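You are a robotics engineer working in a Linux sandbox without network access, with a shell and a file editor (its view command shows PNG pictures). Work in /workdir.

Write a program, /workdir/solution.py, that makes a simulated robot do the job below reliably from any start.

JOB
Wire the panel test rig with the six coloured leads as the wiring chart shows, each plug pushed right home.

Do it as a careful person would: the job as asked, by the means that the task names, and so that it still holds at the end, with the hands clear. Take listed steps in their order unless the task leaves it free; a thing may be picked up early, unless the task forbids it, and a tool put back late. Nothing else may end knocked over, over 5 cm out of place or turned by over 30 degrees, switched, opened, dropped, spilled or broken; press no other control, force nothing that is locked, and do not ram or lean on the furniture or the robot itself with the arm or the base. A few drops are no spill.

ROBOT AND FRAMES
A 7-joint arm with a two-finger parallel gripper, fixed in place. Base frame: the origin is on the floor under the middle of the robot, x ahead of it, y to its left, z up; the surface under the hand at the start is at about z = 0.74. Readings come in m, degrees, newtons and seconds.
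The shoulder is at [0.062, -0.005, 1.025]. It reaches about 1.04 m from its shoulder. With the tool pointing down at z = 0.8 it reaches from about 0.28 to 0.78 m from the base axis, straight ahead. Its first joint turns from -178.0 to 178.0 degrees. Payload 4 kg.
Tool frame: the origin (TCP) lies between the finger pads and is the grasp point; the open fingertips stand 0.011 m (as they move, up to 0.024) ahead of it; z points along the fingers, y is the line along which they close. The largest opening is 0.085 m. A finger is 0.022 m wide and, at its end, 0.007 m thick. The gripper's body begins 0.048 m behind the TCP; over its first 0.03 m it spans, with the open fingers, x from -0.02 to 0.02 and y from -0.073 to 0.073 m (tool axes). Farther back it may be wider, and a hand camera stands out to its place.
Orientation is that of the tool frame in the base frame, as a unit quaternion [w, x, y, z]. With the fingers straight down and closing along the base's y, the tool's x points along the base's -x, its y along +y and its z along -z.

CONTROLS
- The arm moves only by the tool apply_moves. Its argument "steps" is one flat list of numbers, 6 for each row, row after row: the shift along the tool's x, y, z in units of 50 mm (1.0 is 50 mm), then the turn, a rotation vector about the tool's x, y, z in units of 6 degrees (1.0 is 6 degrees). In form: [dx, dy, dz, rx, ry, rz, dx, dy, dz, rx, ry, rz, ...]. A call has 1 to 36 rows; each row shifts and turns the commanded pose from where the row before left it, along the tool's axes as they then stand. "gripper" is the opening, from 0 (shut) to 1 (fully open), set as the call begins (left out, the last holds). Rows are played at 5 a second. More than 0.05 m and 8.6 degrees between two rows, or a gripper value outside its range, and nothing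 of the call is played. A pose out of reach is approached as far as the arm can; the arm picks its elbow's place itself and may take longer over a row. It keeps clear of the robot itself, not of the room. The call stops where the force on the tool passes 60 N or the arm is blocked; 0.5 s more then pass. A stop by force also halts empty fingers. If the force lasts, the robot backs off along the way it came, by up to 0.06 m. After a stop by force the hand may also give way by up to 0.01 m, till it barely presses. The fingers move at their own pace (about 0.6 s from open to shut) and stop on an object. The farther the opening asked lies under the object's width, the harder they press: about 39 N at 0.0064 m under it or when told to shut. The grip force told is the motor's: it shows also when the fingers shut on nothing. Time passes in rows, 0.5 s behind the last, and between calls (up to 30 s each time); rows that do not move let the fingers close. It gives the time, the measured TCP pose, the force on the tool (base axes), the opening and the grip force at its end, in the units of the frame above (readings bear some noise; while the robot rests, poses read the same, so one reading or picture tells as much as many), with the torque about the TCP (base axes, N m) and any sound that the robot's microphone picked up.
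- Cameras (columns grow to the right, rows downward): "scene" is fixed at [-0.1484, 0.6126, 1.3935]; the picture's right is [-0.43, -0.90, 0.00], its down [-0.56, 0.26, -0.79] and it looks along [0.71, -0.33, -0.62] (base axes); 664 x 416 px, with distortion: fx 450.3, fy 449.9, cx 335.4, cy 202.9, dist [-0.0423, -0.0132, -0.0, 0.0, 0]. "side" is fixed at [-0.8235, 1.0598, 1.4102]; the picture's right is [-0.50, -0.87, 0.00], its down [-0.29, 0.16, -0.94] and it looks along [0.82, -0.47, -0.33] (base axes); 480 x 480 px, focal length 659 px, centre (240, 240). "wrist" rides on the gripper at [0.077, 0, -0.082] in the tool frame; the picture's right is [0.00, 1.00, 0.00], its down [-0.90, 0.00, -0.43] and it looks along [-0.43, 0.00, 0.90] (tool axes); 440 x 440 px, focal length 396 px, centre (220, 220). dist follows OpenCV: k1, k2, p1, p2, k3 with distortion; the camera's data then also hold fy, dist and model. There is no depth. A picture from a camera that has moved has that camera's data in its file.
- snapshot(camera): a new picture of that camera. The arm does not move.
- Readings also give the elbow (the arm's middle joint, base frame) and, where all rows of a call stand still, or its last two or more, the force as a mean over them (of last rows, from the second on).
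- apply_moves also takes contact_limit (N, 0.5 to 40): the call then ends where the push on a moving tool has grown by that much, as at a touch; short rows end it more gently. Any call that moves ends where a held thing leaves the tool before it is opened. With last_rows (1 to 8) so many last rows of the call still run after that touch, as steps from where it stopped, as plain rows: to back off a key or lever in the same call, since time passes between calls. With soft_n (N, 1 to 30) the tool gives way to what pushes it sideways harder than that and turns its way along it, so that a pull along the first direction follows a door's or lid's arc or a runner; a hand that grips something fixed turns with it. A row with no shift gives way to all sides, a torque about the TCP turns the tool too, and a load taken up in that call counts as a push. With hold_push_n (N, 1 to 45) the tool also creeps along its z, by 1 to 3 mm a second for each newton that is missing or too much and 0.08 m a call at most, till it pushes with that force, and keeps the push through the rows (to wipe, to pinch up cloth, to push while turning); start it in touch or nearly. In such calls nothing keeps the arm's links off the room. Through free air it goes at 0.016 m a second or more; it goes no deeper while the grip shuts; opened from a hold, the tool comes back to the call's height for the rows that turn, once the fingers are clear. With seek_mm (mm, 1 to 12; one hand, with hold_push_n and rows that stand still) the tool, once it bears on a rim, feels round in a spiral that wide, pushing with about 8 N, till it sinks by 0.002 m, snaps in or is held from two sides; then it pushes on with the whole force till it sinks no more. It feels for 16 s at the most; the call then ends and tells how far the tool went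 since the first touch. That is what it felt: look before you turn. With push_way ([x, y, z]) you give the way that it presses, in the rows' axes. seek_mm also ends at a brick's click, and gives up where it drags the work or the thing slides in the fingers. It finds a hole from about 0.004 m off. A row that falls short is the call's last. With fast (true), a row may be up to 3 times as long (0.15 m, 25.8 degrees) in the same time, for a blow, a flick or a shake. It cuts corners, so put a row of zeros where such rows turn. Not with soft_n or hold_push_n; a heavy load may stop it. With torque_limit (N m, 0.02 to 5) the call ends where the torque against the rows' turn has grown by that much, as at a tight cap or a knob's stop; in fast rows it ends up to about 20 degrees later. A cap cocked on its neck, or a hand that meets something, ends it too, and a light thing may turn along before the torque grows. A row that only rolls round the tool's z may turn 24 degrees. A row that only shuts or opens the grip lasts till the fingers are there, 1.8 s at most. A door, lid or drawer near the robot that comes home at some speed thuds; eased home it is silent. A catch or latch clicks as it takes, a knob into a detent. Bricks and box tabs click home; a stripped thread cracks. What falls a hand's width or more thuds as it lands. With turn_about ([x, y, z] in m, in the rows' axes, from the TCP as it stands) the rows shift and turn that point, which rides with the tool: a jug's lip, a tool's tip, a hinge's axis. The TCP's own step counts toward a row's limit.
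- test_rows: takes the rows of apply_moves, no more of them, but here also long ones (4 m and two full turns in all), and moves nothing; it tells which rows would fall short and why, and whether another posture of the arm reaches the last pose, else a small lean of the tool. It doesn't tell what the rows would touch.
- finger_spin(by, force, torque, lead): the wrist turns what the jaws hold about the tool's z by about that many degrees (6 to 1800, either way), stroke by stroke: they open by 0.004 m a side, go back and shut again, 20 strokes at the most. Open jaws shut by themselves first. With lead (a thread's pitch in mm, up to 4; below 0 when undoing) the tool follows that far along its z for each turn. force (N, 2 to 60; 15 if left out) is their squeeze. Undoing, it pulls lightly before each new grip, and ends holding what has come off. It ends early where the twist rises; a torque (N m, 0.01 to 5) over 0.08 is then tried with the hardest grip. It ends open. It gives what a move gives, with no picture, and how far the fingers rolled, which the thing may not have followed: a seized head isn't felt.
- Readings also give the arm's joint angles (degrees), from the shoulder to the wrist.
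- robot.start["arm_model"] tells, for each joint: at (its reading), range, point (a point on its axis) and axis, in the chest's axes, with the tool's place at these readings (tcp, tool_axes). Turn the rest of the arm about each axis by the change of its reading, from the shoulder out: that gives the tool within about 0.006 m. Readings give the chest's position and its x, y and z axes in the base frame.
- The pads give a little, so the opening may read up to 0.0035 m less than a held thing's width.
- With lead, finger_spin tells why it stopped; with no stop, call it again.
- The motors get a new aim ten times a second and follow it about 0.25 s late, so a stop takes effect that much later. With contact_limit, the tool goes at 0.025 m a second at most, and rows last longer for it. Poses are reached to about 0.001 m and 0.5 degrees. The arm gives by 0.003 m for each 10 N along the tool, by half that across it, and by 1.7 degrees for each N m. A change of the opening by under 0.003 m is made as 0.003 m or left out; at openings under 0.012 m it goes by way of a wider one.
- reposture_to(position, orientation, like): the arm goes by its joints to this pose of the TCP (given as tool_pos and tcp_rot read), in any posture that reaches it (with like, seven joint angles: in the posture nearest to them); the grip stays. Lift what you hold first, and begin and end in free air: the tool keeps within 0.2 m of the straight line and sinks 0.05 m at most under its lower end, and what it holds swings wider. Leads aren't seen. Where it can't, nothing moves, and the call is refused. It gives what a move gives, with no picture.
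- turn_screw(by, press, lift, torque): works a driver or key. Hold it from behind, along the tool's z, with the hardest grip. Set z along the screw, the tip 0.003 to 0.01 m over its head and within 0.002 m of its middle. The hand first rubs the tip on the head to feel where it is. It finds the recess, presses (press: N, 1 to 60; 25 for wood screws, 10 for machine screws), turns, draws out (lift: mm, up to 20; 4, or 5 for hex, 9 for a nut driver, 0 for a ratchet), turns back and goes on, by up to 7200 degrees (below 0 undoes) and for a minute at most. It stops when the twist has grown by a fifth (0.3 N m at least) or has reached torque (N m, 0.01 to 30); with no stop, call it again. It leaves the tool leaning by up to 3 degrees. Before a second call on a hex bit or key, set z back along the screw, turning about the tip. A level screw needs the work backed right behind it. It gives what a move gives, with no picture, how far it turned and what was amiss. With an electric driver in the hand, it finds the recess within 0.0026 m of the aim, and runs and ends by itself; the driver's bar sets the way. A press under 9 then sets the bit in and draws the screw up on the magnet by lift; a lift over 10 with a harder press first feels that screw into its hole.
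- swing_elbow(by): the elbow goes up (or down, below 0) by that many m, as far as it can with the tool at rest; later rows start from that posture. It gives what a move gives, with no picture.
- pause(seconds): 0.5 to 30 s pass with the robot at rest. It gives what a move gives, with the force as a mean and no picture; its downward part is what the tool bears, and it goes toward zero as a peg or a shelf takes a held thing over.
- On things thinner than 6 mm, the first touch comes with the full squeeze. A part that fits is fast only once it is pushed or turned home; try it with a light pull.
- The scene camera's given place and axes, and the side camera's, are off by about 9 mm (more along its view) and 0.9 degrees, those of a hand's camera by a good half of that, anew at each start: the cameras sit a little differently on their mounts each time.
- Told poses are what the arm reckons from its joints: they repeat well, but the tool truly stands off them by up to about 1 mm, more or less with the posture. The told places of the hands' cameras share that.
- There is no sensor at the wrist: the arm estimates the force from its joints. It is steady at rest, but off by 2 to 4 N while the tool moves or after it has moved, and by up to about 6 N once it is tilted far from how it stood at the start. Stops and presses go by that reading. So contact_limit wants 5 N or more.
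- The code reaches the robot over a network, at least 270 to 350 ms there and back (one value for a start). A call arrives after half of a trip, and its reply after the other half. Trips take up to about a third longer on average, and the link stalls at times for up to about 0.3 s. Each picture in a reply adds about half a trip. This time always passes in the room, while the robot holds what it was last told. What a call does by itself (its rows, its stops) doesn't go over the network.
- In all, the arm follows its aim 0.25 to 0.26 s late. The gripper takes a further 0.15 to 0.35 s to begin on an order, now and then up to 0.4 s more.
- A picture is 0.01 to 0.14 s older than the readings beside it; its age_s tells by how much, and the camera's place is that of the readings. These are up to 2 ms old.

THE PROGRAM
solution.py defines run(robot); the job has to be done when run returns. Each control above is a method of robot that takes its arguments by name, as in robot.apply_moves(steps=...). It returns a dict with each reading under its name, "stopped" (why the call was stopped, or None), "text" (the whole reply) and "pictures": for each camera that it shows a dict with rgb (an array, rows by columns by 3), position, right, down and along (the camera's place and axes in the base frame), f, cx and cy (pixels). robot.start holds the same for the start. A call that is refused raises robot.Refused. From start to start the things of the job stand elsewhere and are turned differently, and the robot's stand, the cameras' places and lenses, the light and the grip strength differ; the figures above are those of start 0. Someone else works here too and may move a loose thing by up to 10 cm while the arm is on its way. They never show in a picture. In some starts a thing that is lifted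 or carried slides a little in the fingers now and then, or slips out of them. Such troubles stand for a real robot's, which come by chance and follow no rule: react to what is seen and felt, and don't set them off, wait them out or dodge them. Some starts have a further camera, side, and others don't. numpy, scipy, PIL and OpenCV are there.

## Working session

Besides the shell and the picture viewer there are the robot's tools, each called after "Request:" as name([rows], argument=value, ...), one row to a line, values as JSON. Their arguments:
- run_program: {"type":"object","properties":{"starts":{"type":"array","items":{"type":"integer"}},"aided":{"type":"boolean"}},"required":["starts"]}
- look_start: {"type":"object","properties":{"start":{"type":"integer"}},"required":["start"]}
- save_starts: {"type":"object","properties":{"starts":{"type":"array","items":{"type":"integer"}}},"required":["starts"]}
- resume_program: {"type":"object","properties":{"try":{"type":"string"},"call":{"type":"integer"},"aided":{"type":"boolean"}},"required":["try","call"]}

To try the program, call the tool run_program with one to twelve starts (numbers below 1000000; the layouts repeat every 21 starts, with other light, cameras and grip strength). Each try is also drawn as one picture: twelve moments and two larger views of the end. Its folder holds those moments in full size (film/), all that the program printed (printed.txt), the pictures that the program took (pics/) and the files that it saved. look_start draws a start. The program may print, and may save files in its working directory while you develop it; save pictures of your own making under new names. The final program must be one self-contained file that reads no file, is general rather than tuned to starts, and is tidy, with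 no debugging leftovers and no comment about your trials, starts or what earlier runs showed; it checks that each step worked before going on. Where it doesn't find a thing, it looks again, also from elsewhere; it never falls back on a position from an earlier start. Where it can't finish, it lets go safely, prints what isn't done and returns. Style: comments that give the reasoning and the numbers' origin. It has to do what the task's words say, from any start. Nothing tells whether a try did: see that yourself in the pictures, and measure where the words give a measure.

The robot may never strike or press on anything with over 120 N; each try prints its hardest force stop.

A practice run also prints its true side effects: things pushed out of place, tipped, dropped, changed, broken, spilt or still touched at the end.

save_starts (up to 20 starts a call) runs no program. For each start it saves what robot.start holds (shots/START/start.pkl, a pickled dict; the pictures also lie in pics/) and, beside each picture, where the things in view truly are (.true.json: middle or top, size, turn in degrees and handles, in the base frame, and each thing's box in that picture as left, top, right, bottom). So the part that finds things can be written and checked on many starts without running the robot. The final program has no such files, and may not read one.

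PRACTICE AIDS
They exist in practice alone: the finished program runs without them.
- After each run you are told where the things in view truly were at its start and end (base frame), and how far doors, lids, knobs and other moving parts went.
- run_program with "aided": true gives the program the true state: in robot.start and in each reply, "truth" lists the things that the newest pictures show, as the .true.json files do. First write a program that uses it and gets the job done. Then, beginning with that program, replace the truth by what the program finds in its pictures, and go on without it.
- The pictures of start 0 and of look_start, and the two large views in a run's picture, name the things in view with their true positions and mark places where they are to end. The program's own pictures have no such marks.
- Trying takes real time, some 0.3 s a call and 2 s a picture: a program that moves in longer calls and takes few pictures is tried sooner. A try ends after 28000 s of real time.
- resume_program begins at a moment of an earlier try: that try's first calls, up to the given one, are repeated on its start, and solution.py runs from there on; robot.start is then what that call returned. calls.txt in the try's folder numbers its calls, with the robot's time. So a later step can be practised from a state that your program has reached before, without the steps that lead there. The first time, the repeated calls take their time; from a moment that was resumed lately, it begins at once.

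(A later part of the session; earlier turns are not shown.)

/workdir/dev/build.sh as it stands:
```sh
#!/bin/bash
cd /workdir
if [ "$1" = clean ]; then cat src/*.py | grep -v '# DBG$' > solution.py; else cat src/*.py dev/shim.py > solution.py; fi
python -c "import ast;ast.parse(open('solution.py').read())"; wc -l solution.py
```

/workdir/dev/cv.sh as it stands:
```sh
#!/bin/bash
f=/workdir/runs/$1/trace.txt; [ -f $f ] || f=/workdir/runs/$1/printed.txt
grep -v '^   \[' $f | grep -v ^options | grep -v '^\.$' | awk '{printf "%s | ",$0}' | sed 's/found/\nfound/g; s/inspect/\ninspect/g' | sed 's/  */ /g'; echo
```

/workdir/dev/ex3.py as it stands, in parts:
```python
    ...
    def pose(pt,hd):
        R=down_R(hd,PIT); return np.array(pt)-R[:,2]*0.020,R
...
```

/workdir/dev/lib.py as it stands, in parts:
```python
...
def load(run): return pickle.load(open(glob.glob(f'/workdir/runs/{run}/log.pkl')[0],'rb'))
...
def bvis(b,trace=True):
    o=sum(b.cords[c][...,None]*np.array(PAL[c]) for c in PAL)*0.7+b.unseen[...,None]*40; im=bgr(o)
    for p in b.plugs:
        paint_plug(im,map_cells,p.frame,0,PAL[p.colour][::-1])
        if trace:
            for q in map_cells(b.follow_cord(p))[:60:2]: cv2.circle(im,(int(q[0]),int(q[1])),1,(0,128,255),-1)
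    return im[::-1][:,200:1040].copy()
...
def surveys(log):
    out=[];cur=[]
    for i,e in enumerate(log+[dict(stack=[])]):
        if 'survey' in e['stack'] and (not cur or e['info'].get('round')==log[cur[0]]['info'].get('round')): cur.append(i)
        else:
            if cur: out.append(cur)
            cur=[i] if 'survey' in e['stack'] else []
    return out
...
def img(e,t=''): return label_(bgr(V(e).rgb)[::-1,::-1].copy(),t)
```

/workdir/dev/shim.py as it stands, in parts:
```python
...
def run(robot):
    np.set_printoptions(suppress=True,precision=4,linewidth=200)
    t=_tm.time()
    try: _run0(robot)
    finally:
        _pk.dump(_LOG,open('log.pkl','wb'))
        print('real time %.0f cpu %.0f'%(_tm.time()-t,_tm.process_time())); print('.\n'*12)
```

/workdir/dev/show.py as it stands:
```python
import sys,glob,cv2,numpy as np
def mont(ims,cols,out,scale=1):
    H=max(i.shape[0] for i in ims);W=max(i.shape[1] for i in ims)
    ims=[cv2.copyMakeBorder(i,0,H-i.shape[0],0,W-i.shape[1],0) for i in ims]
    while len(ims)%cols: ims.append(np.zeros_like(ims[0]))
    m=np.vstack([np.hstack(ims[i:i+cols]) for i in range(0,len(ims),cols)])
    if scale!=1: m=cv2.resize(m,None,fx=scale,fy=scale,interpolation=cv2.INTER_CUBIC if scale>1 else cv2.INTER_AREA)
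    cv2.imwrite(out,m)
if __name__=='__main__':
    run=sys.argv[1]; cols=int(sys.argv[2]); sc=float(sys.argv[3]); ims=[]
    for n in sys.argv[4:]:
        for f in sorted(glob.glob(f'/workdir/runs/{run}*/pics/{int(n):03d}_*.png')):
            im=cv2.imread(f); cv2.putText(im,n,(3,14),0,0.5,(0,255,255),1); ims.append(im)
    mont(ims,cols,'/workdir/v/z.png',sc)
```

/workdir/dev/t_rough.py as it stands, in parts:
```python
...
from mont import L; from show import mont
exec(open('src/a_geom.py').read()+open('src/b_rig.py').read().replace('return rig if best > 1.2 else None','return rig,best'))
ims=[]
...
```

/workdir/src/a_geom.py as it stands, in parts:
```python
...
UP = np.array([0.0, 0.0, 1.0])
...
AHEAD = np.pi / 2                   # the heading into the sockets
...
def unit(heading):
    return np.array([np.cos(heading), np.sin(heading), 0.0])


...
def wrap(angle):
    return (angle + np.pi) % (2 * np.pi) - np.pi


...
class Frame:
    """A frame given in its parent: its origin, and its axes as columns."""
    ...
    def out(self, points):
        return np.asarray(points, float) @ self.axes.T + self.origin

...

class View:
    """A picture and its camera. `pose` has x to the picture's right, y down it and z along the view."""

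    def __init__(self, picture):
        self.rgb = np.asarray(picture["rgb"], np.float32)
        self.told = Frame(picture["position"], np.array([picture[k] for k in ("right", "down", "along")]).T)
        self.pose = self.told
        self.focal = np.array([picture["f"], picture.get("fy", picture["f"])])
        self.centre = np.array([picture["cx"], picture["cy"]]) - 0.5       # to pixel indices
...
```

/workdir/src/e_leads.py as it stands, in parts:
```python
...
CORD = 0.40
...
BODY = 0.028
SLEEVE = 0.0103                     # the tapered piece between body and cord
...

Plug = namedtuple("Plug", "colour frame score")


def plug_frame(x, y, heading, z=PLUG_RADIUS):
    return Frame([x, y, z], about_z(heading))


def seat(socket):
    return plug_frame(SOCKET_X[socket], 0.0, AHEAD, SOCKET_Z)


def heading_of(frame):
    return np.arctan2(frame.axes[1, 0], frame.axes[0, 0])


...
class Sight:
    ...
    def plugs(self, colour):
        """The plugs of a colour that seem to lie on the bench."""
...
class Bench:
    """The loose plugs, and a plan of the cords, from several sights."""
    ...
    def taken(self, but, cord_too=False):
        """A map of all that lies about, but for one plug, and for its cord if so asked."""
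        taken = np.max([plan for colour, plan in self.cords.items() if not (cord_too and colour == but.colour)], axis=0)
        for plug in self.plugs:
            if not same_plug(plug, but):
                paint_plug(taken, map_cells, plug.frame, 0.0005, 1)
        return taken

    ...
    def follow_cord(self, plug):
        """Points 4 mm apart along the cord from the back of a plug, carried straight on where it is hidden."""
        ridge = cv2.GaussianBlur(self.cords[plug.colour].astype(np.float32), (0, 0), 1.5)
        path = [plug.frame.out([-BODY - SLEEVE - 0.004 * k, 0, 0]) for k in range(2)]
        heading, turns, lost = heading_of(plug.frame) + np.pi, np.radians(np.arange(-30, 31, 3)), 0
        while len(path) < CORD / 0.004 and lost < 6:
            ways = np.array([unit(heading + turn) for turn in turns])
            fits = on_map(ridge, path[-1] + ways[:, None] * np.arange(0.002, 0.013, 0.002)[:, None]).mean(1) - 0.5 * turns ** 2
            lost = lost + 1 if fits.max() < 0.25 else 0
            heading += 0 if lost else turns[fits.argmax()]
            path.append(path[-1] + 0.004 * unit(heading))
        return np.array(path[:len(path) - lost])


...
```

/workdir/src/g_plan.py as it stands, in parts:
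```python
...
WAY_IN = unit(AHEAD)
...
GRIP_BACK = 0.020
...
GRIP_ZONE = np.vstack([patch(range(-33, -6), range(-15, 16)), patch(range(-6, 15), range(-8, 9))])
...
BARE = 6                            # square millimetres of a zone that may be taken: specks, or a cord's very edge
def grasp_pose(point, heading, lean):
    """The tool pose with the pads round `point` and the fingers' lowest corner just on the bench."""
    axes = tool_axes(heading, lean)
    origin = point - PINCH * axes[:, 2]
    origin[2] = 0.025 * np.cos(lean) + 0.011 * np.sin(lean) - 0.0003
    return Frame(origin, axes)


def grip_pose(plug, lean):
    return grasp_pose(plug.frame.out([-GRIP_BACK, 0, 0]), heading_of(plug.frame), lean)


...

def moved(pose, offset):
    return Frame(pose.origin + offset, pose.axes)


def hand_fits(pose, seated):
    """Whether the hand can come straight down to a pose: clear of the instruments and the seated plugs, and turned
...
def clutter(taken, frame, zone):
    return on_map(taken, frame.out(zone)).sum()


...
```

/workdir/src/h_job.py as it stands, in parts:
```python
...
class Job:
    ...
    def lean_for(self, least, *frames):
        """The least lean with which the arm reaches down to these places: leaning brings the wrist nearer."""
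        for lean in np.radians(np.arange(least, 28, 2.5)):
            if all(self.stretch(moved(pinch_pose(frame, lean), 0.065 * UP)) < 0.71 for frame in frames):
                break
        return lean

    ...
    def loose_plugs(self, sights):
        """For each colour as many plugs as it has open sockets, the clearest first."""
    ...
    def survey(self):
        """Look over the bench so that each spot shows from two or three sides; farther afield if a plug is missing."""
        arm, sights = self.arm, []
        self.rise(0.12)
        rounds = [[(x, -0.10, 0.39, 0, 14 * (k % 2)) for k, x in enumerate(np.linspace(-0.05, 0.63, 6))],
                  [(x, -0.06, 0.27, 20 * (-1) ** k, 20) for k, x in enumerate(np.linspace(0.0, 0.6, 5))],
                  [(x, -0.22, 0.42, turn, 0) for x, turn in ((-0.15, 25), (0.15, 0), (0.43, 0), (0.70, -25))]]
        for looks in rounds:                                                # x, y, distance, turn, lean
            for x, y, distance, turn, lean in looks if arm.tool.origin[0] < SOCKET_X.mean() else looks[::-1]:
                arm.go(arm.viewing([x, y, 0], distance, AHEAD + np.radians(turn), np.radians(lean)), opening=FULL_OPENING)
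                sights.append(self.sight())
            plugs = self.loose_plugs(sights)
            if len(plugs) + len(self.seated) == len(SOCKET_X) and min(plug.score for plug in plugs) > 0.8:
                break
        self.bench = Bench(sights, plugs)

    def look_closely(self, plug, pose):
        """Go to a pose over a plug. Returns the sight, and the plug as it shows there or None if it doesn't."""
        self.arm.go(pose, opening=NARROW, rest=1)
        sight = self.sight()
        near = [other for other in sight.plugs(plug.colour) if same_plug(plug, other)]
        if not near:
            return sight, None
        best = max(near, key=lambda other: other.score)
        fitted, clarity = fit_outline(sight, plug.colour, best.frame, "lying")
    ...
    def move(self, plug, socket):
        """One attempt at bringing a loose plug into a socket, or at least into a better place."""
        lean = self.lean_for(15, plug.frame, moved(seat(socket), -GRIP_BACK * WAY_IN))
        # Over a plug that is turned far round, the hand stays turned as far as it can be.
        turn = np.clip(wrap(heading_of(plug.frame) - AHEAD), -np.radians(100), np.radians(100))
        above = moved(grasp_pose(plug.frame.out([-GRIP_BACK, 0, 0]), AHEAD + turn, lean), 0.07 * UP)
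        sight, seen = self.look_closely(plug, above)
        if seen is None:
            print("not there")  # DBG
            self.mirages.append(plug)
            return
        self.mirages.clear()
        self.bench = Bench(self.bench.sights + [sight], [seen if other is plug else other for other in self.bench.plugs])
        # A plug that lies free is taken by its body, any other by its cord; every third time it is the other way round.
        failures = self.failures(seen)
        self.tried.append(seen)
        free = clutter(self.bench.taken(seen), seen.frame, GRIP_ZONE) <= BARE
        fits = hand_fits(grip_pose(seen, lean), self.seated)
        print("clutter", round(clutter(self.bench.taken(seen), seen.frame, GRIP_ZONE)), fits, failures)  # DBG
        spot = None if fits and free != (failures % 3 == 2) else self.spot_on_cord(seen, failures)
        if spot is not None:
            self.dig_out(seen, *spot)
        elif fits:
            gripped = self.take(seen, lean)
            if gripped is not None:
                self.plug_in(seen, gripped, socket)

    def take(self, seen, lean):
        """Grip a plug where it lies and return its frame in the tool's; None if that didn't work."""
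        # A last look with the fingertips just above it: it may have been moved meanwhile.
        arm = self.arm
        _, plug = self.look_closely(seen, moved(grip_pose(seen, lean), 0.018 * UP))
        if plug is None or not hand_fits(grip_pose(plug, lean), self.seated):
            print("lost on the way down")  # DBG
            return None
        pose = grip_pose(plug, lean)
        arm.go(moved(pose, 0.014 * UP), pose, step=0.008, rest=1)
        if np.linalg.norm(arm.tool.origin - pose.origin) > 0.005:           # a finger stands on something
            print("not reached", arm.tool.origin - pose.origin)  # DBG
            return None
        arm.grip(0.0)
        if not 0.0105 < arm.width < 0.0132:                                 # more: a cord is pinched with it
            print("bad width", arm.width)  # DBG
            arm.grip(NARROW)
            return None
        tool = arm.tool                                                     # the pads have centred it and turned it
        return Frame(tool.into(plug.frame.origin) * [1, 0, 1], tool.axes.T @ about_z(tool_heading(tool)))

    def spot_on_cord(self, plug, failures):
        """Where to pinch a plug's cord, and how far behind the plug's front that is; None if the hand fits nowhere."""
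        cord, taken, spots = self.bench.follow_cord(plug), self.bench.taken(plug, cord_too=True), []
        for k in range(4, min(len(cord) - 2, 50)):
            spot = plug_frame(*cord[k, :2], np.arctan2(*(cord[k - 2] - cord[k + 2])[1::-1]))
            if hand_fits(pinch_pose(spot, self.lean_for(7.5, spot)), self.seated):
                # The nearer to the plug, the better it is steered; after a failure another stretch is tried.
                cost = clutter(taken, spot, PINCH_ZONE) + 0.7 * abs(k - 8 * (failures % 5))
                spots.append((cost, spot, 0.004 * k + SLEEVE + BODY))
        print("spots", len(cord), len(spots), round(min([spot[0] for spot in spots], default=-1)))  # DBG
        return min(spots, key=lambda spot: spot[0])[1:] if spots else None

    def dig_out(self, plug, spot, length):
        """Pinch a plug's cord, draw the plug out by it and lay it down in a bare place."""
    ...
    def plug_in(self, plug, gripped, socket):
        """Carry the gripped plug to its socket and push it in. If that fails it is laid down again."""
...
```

View /workdir/runs/017_start27/film.png

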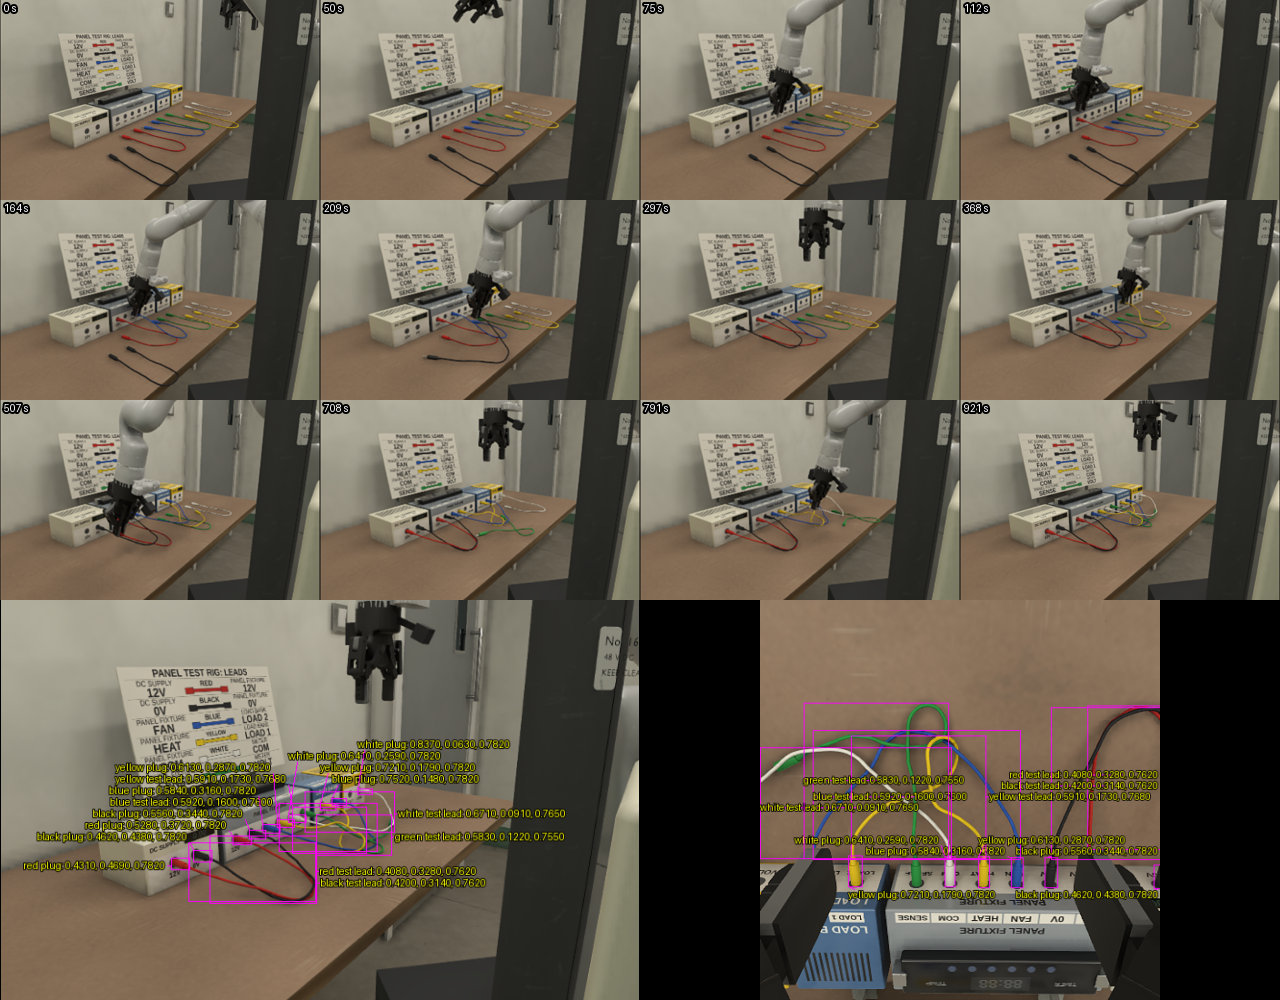

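```bash
cd /workdir && for s in 2 3 4 5; do echo START $s; dev/cv.sh 017_start$s | sed 's/close [01]\.[0-9]* [0-9.]* \[[^]]*\] [-0-9.]* | //g; s/clutter 0 True 0 | //; s/^inspect.*SEATED/SEATED/'; done
cat > dev/t_k.py <<'E'
exec(open('/workdir/dev/lib.py').read())
log=load('017_start27')
ims=[img(log[i],i) for i in (155,156,157,164,165,167)]
mont(ims,3,'v/z.png',1.0)
E
python dev/t_k.py
```

```text
START 2

found 12 of 12 [] | === take black [ 15. -88.] 60 -> 1 | held 0.87 [ 2.6 0.1 -1.6] -0.5 -10.5 | depth [43.8 -3.1 40.2] | snap 16 | gap 1 -0.97 0.94 | 
found 11 of 11 [] | === take red [159. -55.] 93 -> 0 | held 0.8 [-0.3 0.4 -0.8] 0.8 -7.2 | depth [-0.4 -6.5 40.7] | snap 16 | gap 0 0.16 0.84 | 
found 10 of 10 [] | === take red [232. -64.] 77 -> 2 | held 0.81 [ 1.1 -0.1 -1. ] -0.2 -8.2 | depth [136.8 -4. 40.6] | snap 16 | gap 2 -0.65 0.86 | 
found 9 of 9 [] | === take white [ 552. -124.] 119 -> 11 | held 0.7 [ 0.3 0. -0.1] 0.8 -7.5 | depth [574. -5.2 41.6] | snap 16 | gap 11 0.03 0.83 | 
found 8 of 8 [] | === take green [365. -75.] 63 -> 10 | held 0.75 [ 0.9 0. -0. ] -0.1 -8.2 | depth [530.1 -5.1 41. ] | snap 16 | gap 10 -0.85 0.79 | 
found 7 of 7 [] | === take green [292. -43.] 96 -> 7 | held 0.73 [-0.1 0.1 -0.7] 3.0 -7.3 | depth [336.8 -5.9 41.1] | snap 16 | gap 7 -0.32 0.77 | 
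found 6 of 6 [] | === take yellow [428. -62.] 84 -> 8 | held 0.84 [-0.2 -0.1 0. ] 0.2 -8.1 | depth [410.2 -7.3 40.4] | snap 16 | gap 8 -0.08 0.82 | 
found 5 of 5 [] | === take blue [191. -81.] 44 -> 4 | held 0.78 [-0.5 0.1 -0.1] 0.9 -7.3 | depth [217. -7.3 40.6] | snap 16 | gap 4 -0.27 0.8 | 
found 4 of 4 [] | === take black [-50. -51.] 83 -> 3 | held 0.79 [ 2.8 0.1 -2. ] 0.4 -10.6 | depth [177.1 -3.3 40.7] | snap 16 | gap 3 -0.46 0.93 | 
found 3 of 3 [] | === take blue [ 339. -111.] 45 -> 9 | clutter 26 True 0 | spots 96 46 3 | dig out blue length 54 [ 301. -149.] 42 | cord width 0.0031 | set down [ 309. -164.] 90 | 
found 3 of 3 [] | === take blue [ 326. -115.] 61 -> 9 | clutter 0 True 1 | held 0.8 [ 2.8 0.1 -1.5] -1.5 -9.4 | depth [454.2 -3.6 40.9] | snap 16 | gap 9 -0.9 0.77 | 
found 2 of 2 [] | === take yellow [494. -70.] 87 -> 5 | clutter 303 True 0 | spots 95 46 22 | dig out yellow length 162 [ 447. -220.] 47 | cord width 0.0028 | set down [ 329. -225.] 45 | 
found 2 of 2 [] | === take yellow [ 492. -191.] 23 -> 5 | held 0.83 [0.1 0.2 0.1] -0.1 -7.4 | depth [257. -5.8 41. ] | snap 16 | gap 5 -0.17 0.82 | 
found 1 of 1 [] | === take white [613. -91.] 117 -> 6 | held 0.73 [-0.4 -0. -0.2] -0.6 -7.4 | depth [297.2 -6. 41.3] | snap 16 | gap 6 0.11 0.89 | 
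SEATED 12 | real time 1048 cpu 50 | | 
START 3

found 12 of 12 [] | === take blue [247. -70.] 107 -> 4 | held 0.77 [ 1.3 0.3 -1.3] -0.5 -9.6 | depth [216.7 -5. 40.6] | snap 16 | gap 4 -0.51 0.75 | 
found 11 of 11 [] | === take yellow [437. -45.] 84 -> 5 | held 0.79 [ 0.1 0. -0.2] 0.7 -7.8 | depth [257.2 -7.2 40.1] | snap 16 | gap 5 0.02 0.77 | 
found 10 of 10 [] | === take green [393. -88.] 61 -> 7 | held 0.66 [ 2.6 0.4 -1.5] -0.6 -9.7 | depth [337. -4.4 40.8] | snap 16 | gap 7 -0.76 0.7 | 
found 9 of 9 [0.9] | === take yellow [509. -55.] 67 -> 8 | held 0.8 [0.5 0.3 0.3] -0.6 -7.7 | depth [409.8 -5.9 41. ] | snap 16 | gap 8 -0.31 0.77 | 
found 8 of 8 [0.9] | === take white [ 508. -167.] 96 -> 11 | held 0.7 [ 1. 0.3 -0.1] 0.9 -8.0 | depth [573.8 -8.4 40.5] | snap 20 | gap 11 0.38 0.81 | 
found 7 of 7 [0.9] | === take green [329. -62.] 56 -> 10 | clutter 190 True 0 | spots 26 20 29 | dig out green length 54 [ 300. -106.] 56 | cord width 0.0031 | set down [ 226. -207.] 105 | 
found 7 of 7 [] | === take white [ 304. -140.] 170 -> 6 | held 0.68 [-0.4 0.5 -1.1] 4.5 -7.7 | depth [296.7 -4.6 41.6] | snap 25 | gap 6 -0.17 0.85 | 
found 6 of 6 [] | === take green [ 207. -141.] 105 -> 10 | held 0.61 [ 5.8 0.3 -5.4] 16.0 -14.7 | held 0.57 [ 5.4 0.4 -5.1] 16.0 -14.2 | held 0.62 [ 5. 0.4 -5.4] 16.1 -13.9 | depth [529.9 0.5 39.8] | gap 10 4.1 0.72 | shove width 0.007 | snap 20 | gap 10 -1.06 0.71 | 
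found 5 of 5 [] | === take blue [185. -83.] 77 -> 9 | held 0.75 [ 0.7 0.5 -0.4] 1.4 -7.9 | depth [453.8 -6.5 41.1] | snap 16 | gap 9 -0.77 0.73 | 
found 4 of 4 [] | === take red [144. -60.] 86 -> 2 | held 0.77 [ 1.9 0.3 -1.3] 0.7 -10.2 | depth [136.8 -4.4 40.9] | snap 16 | gap 2 -0.59 0.79 | 
found 3 of 3 [] | === take black [ 34. -107.] 90 -> 3 | held 0.71 [ 1.9 0.3 -1.4] 0.3 -8.8 | depth [176.8 -5.3 40.1] | snap 16 | gap 3 -0.51 0.89 | 
found 2 of 2 [] | === take red [ 77. -57.] 90 -> 0 | held 0.78 [ 1.7 0.4 -1.6] 0.7 -9.2 | depth [-0.2 -5.2 40.8] | snap 16 | gap 0 -0.47 0.77 | 
found 1 of 1 [] | === take black [ -45. -113.] 143 -> 1 | held 0.81 [ 2. 0.6 -1.8] 0.5 -10.1 | depth [43.9 -4.4 39.9] | snap 16 | gap 1 -0.53 0.89 | 
SEATED 12 | real time 1104 cpu 49 | | 
START 4

found 12 of 12 [] | === take red [138. -59.] 101 -> 2 | held 0.83 [ 0.3 -0.8 -0.5] 1.1 -8.2 | depth [136.7 -6.4 41.2] | snap 16 | gap 2 -0.81 0.84 | 
found 11 of 11 [] | === take green [311. -69.] 94 -> 7 | held 0.77 [ 2.3 -0.9 -1.5] -0.7 -10.3 | depth [336.9 -6. 40.1] | snap 16 | gap 7 -0.8 0.79 | 
found 10 of 10 [] | === take blue [ 212. -104.] 85 -> 4 | held 0.8 [-0.1 -0.8 -0.5] 1.5 -7.4 | depth [216.6 -7.5 41.1] | snap 16 | gap 4 -0.85 0.8 | 
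found 9 of 9 [] | === take black [ 42. -148.] 73 -> 3 | held 0.9 [ 2. -0.5 -1.1] -1.5 -9.7 | depth [176.7 -4.8 40.2] | snap 16 | gap 3 -1.02 0.9 | 
found 8 of 8 [] | === take red [ 72. -73.] 99 -> 0 | held 0.83 [-0. -0.7 -0.7] 1.8 -8.1 | depth [-0.2 -7.7 40.6] | snap 20 | gap 0 -0.63 0.83 | 
found 7 of 7 [] | === take white [ 567. -111.] 63 -> 11 | go back 0.0 | 
found 7 of 7 [] | === take black [ -42. -131.] 141 -> 1 | held 0.87 [ 2.1 -0.5 -1.9] 0.6 -9.6 | depth [43.7 -5. 40.6] | snap 20 | gap 1 -0.85 0.92 | 
found 6 of 6 [] | === take white [ 569. -112.] 60 -> 11 | clutter 0 True 1 | held 0.65 [ 0.5 -1. -0.6] 1.3 -8.2 | depth [574. -5.1 41.3] | snap 16 | gap 11 -0.26 0.78 | 
found 5 of 5 [] | === take green [378. -64.] 97 -> 10 | go back 0.0 | 
found 5 of 5 [] | === take green [451. -64.] 66 -> 10 | clutter 19 True 0 | spots 96 46 15 | dig out green length 122 [ 398. -175.] 65 | cord width 0.0027 | set down [ 380. -247.] 90 | 
found 5 of 5 [] | === take green [ 395. -132.] 90 -> 10 | held 0.8 [ 1.9 -0.8 -1.2] 0.1 -10.0 | depth [529.9 -4.9 40.8] | snap 16 | gap 10 -1.05 0.77 | 
found 4 of 4 [] | === take yellow [416. -74.] 101 -> 8 | held 0.79 [ 1.1 -0.6 0.7] -2.4 -8.9 | depth [409.4 -5.6 40.9] | snap 16 | gap 8 -0.42 0.79 | 
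found 3 of 3 [] | === take blue [ 280. -109.] 86 -> 9 | held 0.81 [ 0.8 -1. -0.9] 0.4 -9.0 | depth [454. -6.2 39.6] | snap 20 | gap 9 -1.03 0.77 | 
found 2 of 2 [] | === take yellow [480. -60.] 105 -> 5 | held 0.81 [ 2.5 -0.8 -1.3] -1.2 -10.9 | depth [256.9 -4.9 41.2] | snap 16 | gap 5 -0.37 0.8 | 
found 1 of 1 [] | === take white [ 584. -164.] -3 -> 6 | held 0.7 [ 0.7 -0.6 -1.1] 3.4 -8.4 | depth [296.7 -9. 40.4] | snap 20 | gap 6 -0.33 0.83 | 
SEATED 12 | real time 1093 cpu 54 | | 
START 5

found 12 of 12 [] | === take red [148. -76.] 81 -> 2 | held 0.79 [ 0.6 0.2 -0.7] 1.3 -8.5 | depth [136.6 -6.7 40.9] | snap 20 | gap 2 -1.05 0.82 | 
found 11 of 11 [] | === take green [315. -56.] 76 -> 7 | held 0.74 [ 0.1 -0.3 -0.5] 1.1 -7.5 | depth [337. -6.5 41.1] | snap 20 | gap 7 -0.67 0.75 | 
found 10 of 10 [] | === take blue [ 198. -118.] 110 -> 4 | held 0.77 [ 0.3 -0.5 -0.5] 1.3 -8.2 | depth [217. -10.7 40.5] | snap 20 | gap 4 -0.55 0.78 | 
found 9 of 9 [] | === take black [-11. -63.] 109 -> 3 | held 0.85 [ 4.2 -0.1 -1.4] -1.5 -10.8 | depth [176.7 -3.7 39.8] | snap 16 | gap 3 -0.71 0.88 | 
found 8 of 8 [] | === take red [ 80. -66.] 85 -> 0 | held 0.83 [ 1.8 -0.1 -1.8] 0.4 -9.4 | depth [-0.3 -9.6 40.1] | snap 20 | gap 0 -0.61 0.8 | 
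found 7 of 7 [] | === take white [ 539. -124.] 86 -> 11 | held 0.52 [ 0.4 -0.4 0.4] -0.9 -7.7 | held 0.55 [-0. -0.3 0.6] -1.2 -7.4 | held 0.52 [ 0. -0.3 0.4] -0.8 -7.4 | depth [574. -10.8 42.1] | snap 20 | gap 11 -0.94 0.72 | 
found 6 of 6 [] | === take green [377. -66.] 99 -> 10 | held 0.71 [-0.1 -0.1 -0.6] 1.8 -7.2 | depth [529.5 -8.4 40.9] | snap 20 | gap 10 -1.08 0.75 | 
found 5 of 5 [] | === take yellow [434. -66.] 74 -> 8 | held 0.8 [ 0.7 -0.2 -0.2] 0.9 -7.4 | depth [409.8 -9.2 40.6] | snap 20 | gap 8 -0.42 0.8 | 
found 4 of 4 [] | === take black [-81. -92.] 145 -> 1 | held 0.87 [ 2.7 -0.2 -1.7] -0.1 -10.7 | depth [43.7 -5. 40. ] | snap 16 | gap 1 -0.57 0.9 | 
found 3 of 3 [] | === take blue [317. -89.] 125 -> 9 | clutter 180 True 0 | spots 28 22 49 | dig out blue length 54 [ 348. -135.] 116 | cord width 0.0036 | set down [ 288. -164.] 90 | go back 0.0036 | 
found 3 of 3 [] | === take yellow [498. -87.] 76 -> 5 | clutter 525 True 0 | spots 38 32 5 | dig out yellow length 66 [ 481. -151.] 72 | cord width 0.0036 | set down [ 658. -176.] 90 | 
found 3 of 3 [] | === take blue [318. -91.] 124 -> 9 | clutter 189 True 1 | spots 96 46 9 | dig out blue length 118 [ 344. -194.] 48 | cord width 0.0033 | set down [ 289. -228.] 90 | 
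found 3 of 3 [] | === take blue [ 282. -118.] 113 -> 9 | held 0.78 [ 2.5 -0.2 -1.5] -0.4 -10.8 | depth [453.4 -4. 40.5] | snap 16 | gap 9 -1.02 0.77 | 
found 2 of 2 [] | === take yellow [ 673. -116.] 57 -> 5 | held 0.83 [ 2.3 -0.3 -1.2] -1.3 -10.5 | depth [256.6 -4.6 40.4] | snap 16 | gap 5 -1.63 0.81 | 
found 1 of 1 [] | === take white [ 609. -124.] 90 -> 6 | held 0.62 [ 0.1 -0.4 -0.3] -0.2 -6.9 | held 0.64 [ 1.1 -0.3 -0.9] -1.1 -7.9 | depth [296.8 -6.2 40.9] | snap 20 | gap 6 -0.04 0.85 | 
SEATED 12 | real time 1135 cpu 54 | | 
```

View /workdir/v/z.png

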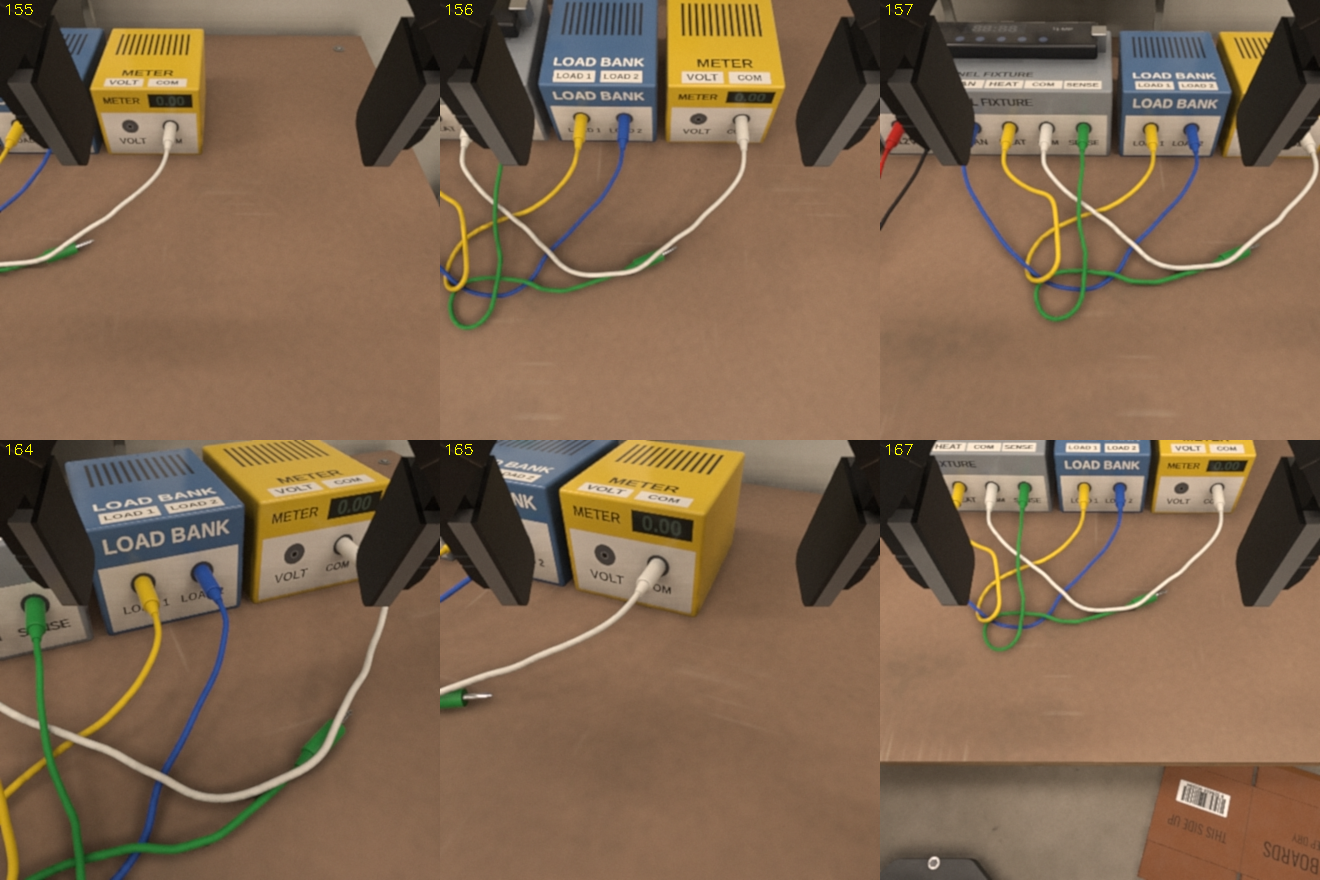

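```bash
cd /workdir && python - <<'E'
s=open('src/e_leads.py').read()
old=s[s.index("        while len(path) < CORD / 0.004 and lost < 6:"):s.index("            ways = np.array([unit(heading + turn)")]
s=s.replace(old,"        while len(path) < (CORD + SLEEVE + BODY) / 0.004 and lost < 6:\n")
old="""        return np.array(path[:len(path) - lost])
"""
new=old+'''
    def far_end(self, plug):
        """The other plug of a lead, guessed from where the cord ends; None if that can't be followed for 10 cm."""
        cord = self.follow_cord(plug)
        if len(cord) < 25:
            return None
        sleeve = along(cord[::-1], 10)
        return Plug(plug.colour, moved(sleeve, (SLEEVE + BODY) * sleeve.axes[:, 0]), UNSEEN)


def along(cord, k):
    """The frame at a point of a cord, with x toward the cord's beginning."""
    return plug_frame(*cord[k, :2], np.arctan2(*(cord[k - 2] - cord[k + 2])[1::-1]))
'''
s=s.replace(old,new)
s=s.replace('''Plug = namedtuple("Plug", "colour frame score")
''','''Plug = namedtuple("Plug", "colour frame score")
UNSEEN = 0.0                        # the score of a plug whose place is only guessed
''')
open('src/e_leads.py','w').write(s)

s=open('src/g_plan.py').read()
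mv='''def moved(pose, offset):
    return Frame(pose.origin + offset, pose.axes)


'''
s=s.replace(mv,'')
open('src/g_plan.py','w').write(s)
s=open('src/a_geom.py').read()
s=s.replace("class View:",mv+"class View:")
open('src/a_geom.py','w').write(s)

s=open('src/h_job.py').read()
s=s.replace("""        self.bench = Bench(sights, plugs)

""","""        self.bench = Bench(sights, plugs)
        # A plug that still doesn't show lies under a cord, or hangs on one.
        for colour, sockets in self.wiring.items():
            ends = [plug for plug in plugs if plug.colour == colour]
            ends += [Plug(colour, seat(socket), 1.0) for socket in self.seated & set(sockets)]
            guess = self.bench.far_end(ends[0]) if len(ends) == 1 else None
            if guess is not None:
                self.bench.plugs.append(guess)

""")
old=s[s.index("        lean = self.lean_for(15, plug.frame, moved(seat"):s.index("    def take(self")]
new='''        lean = self.lean_for(15, plug.frame, moved(seat(socket), -GRIP_BACK * WAY_IN))
        if plug.score > UNSEEN:
            # Over a plug that is turned far round, the hand stays turned as far as it can be.
            turn = np.clip(wrap(heading_of(plug.frame) - AHEAD), -np.radians(100), np.radians(100))
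            above = moved(grasp_pose(plug.frame.out([-GRIP_BACK, 0, 0]), AHEAD + turn, lean), 0.07 * UP)
            sight, seen = self.look_closely(plug, above)
            if seen is None:
                print("not there")  # DBG
                self.mirages.append(plug)
                return
            self.bench = Bench(self.bench.sights + [sight], [seen if other is plug else other for other in self.bench.plugs])
            plug = seen
        self.mirages.clear()
        # A plug that lies free is taken by its body, any other by its cord; every third time it is the other way round.
        failures = self.failures(plug)
        self.tried.append(plug)
        free = clutter(self.bench.taken(plug), plug.frame, GRIP_ZONE) <= BARE
        fits = plug.score > UNSEEN and hand_fits(grip_pose(plug, lean), self.seated)
        print("clutter", round(clutter(self.bench.taken(plug), plug.frame, GRIP_ZONE)), fits, failures)  # DBG
        spot = None if fits and free != (failures % 3 == 2) else self.spot_on_cord(plug, failures)
        if spot is not None:
            self.dig_out(plug, *spot)
        elif fits:
            gripped = self.take(plug, lean)
            if gripped is not None:
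                self.plug_in(plug, gripped, socket)

'''
s=s.replace(old,new)
s=s.replace("""            spot = plug_frame(*cord[k, :2], np.arctan2(*(cord[k - 2] - cord[k + 2])[1::-1]))
""","""            spot = along(cord, k)
""")
open('src/h_job.py','w').write(s)

s=open('dev/shim.py').read()
s=s.replace("_LOG=[]\n","""_LOG=[]
_TR=[]; _print0=print
def print(*a):
    t=' '.join(map(str,a)); _TR.append(t)
    if t.startswith(('SEATED','Not done','A move')): _print0(t)
""")
s=s.replace("""        print('real time %.0f cpu %.0f'%(_tm.time()-t,_tm.process_time())); print('.\\n'*12)""","""        open('trace.txt','w').write('\\n'.join(_TR)+'\\n')""")
open('dev/shim.py','w').write(s)
E
tail -8 dev/shim.py; ls runs/017_start1 runs/017_start1/pics | head -20
cat > dev/t_k.py <<'E'
exec(open('/workdir/dev/lib.py').read())
W={'red': [0, 2], 'black': [1, 3], 'blue': [4, 9], 'yellow': [5, 8], 'white': [6, 11], 'green': [7, 10]}
class A: pass
ims=[]
for run,ks in (('017_start27',(-1,-3)),('017_start5',(-2,-4)),('017_start1',(-2,-4))):
  log=load(run); sv=surveys(log)
  for k in ks:
    ss=[sight(log[i]) for i in sv[k]]; a=A(); a.frame=Frame(*log[-1]['frame']); J=Job(a,W); J.seated=set(log[sv[k][0]]['info']['seated'])
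    true=J.loose_plugs(ss); b=Bench(ss,[])
    for c,so in W.items():
        s=set(so)&J.seated
        if len(s)==1:
            g=b.far_end(Plug(c,seat(min(s)),1))
            print(run,k,c,g and (g.frame.origin[:2]*1e3).round(),[(p.frame.origin[:2]*1e3).round() for p in true if p.colour==c])
            if g: b.plugs.append(g)
    ims.append(bvis(b))
mont(ims,2,'v/z.png',0.8)
E
python dev/t_k.py
```

```text
_run0=run
def run(robot):
    np.set_printoptions(suppress=True,precision=4,linewidth=200)
    t=_tm.time()
    try: _run0(robot)
    finally:
        _pk.dump(_LOG,open('log.pkl','wb'))
        open('trace.txt','w').write('\n'.join(_TR)+'\n')
runs/017_start1:
calls.txt
film
film.png
log.pkl
pics
printed.txt
solution.py

runs/017_start1/pics:
000_scene.json
000_scene.png
000_side.json
000_side.png
000_wrist.json
000_wrist.png
005_wrist.json
005_wrist.png
007_wrist.json
007_wrist.png
017_start27 -1 green [ 447. -164.] []
017_start27 -3 white [515. -63.] [array([516., -65.])]
017_start5 -2 yellow [ 674. -115.] [array([ 673., -116.])]
017_start5 -2 white [ 474. -198.] [array([ 609., -124.])]
017_start5 -4 blue [322. -88.] [array([318., -91.])]
017_start5 -4 yellow [ 674. -115.] [array([ 673., -116.])]
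017_start5 -4 white [ 473. -198.] [array([ 609., -124.])]
017_start1 -2 white [521. -83.] [array([521., -83.])]
017_start1 -4 yellow [ 361. -138.] [array([ 364., -139.])]
017_start1 -4 white [521. -84.] [array([521., -83.])]
```

View /workdir/v/z.png

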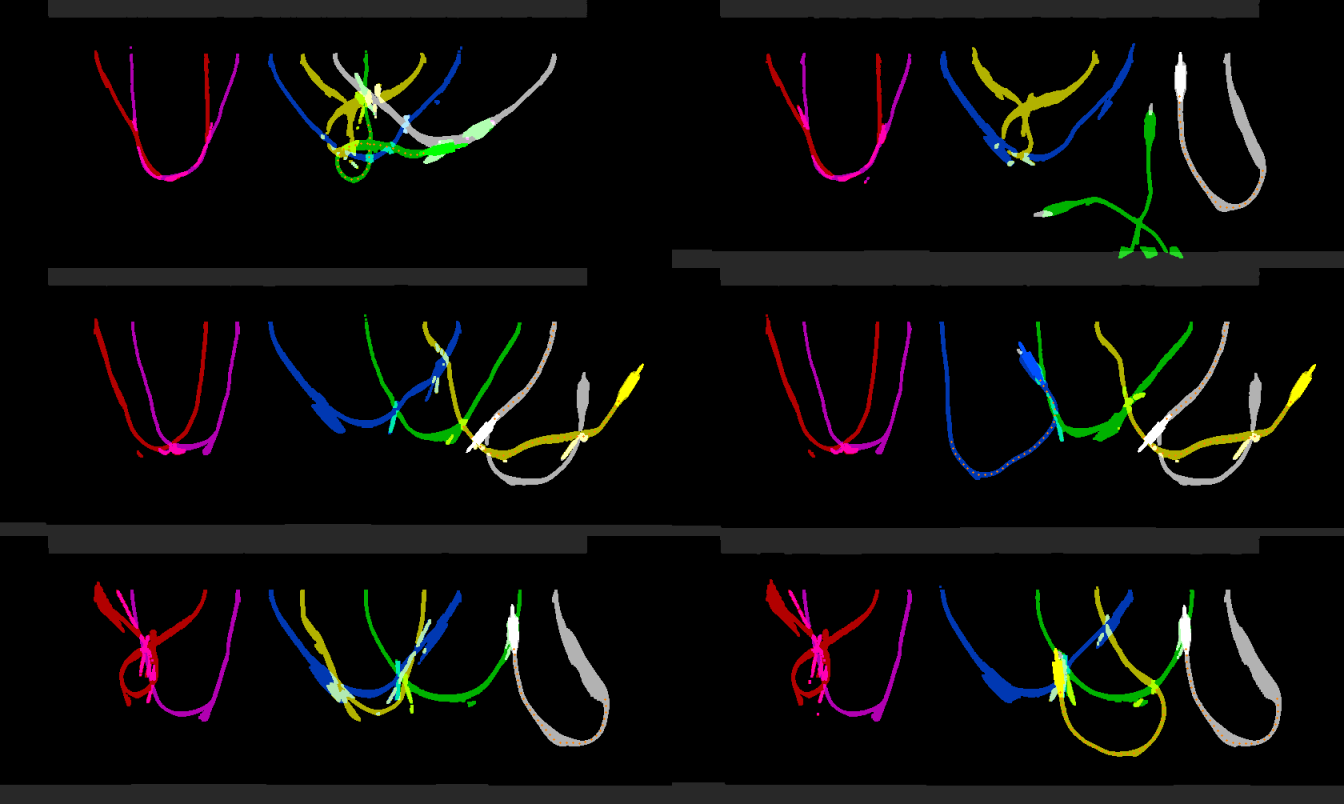

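```bash
cd /workdir && rm -rf runs/00[3-9]_* runs/01[1-6]_*/pics; dev/build.sh
```

```text
1432 solution.py
```

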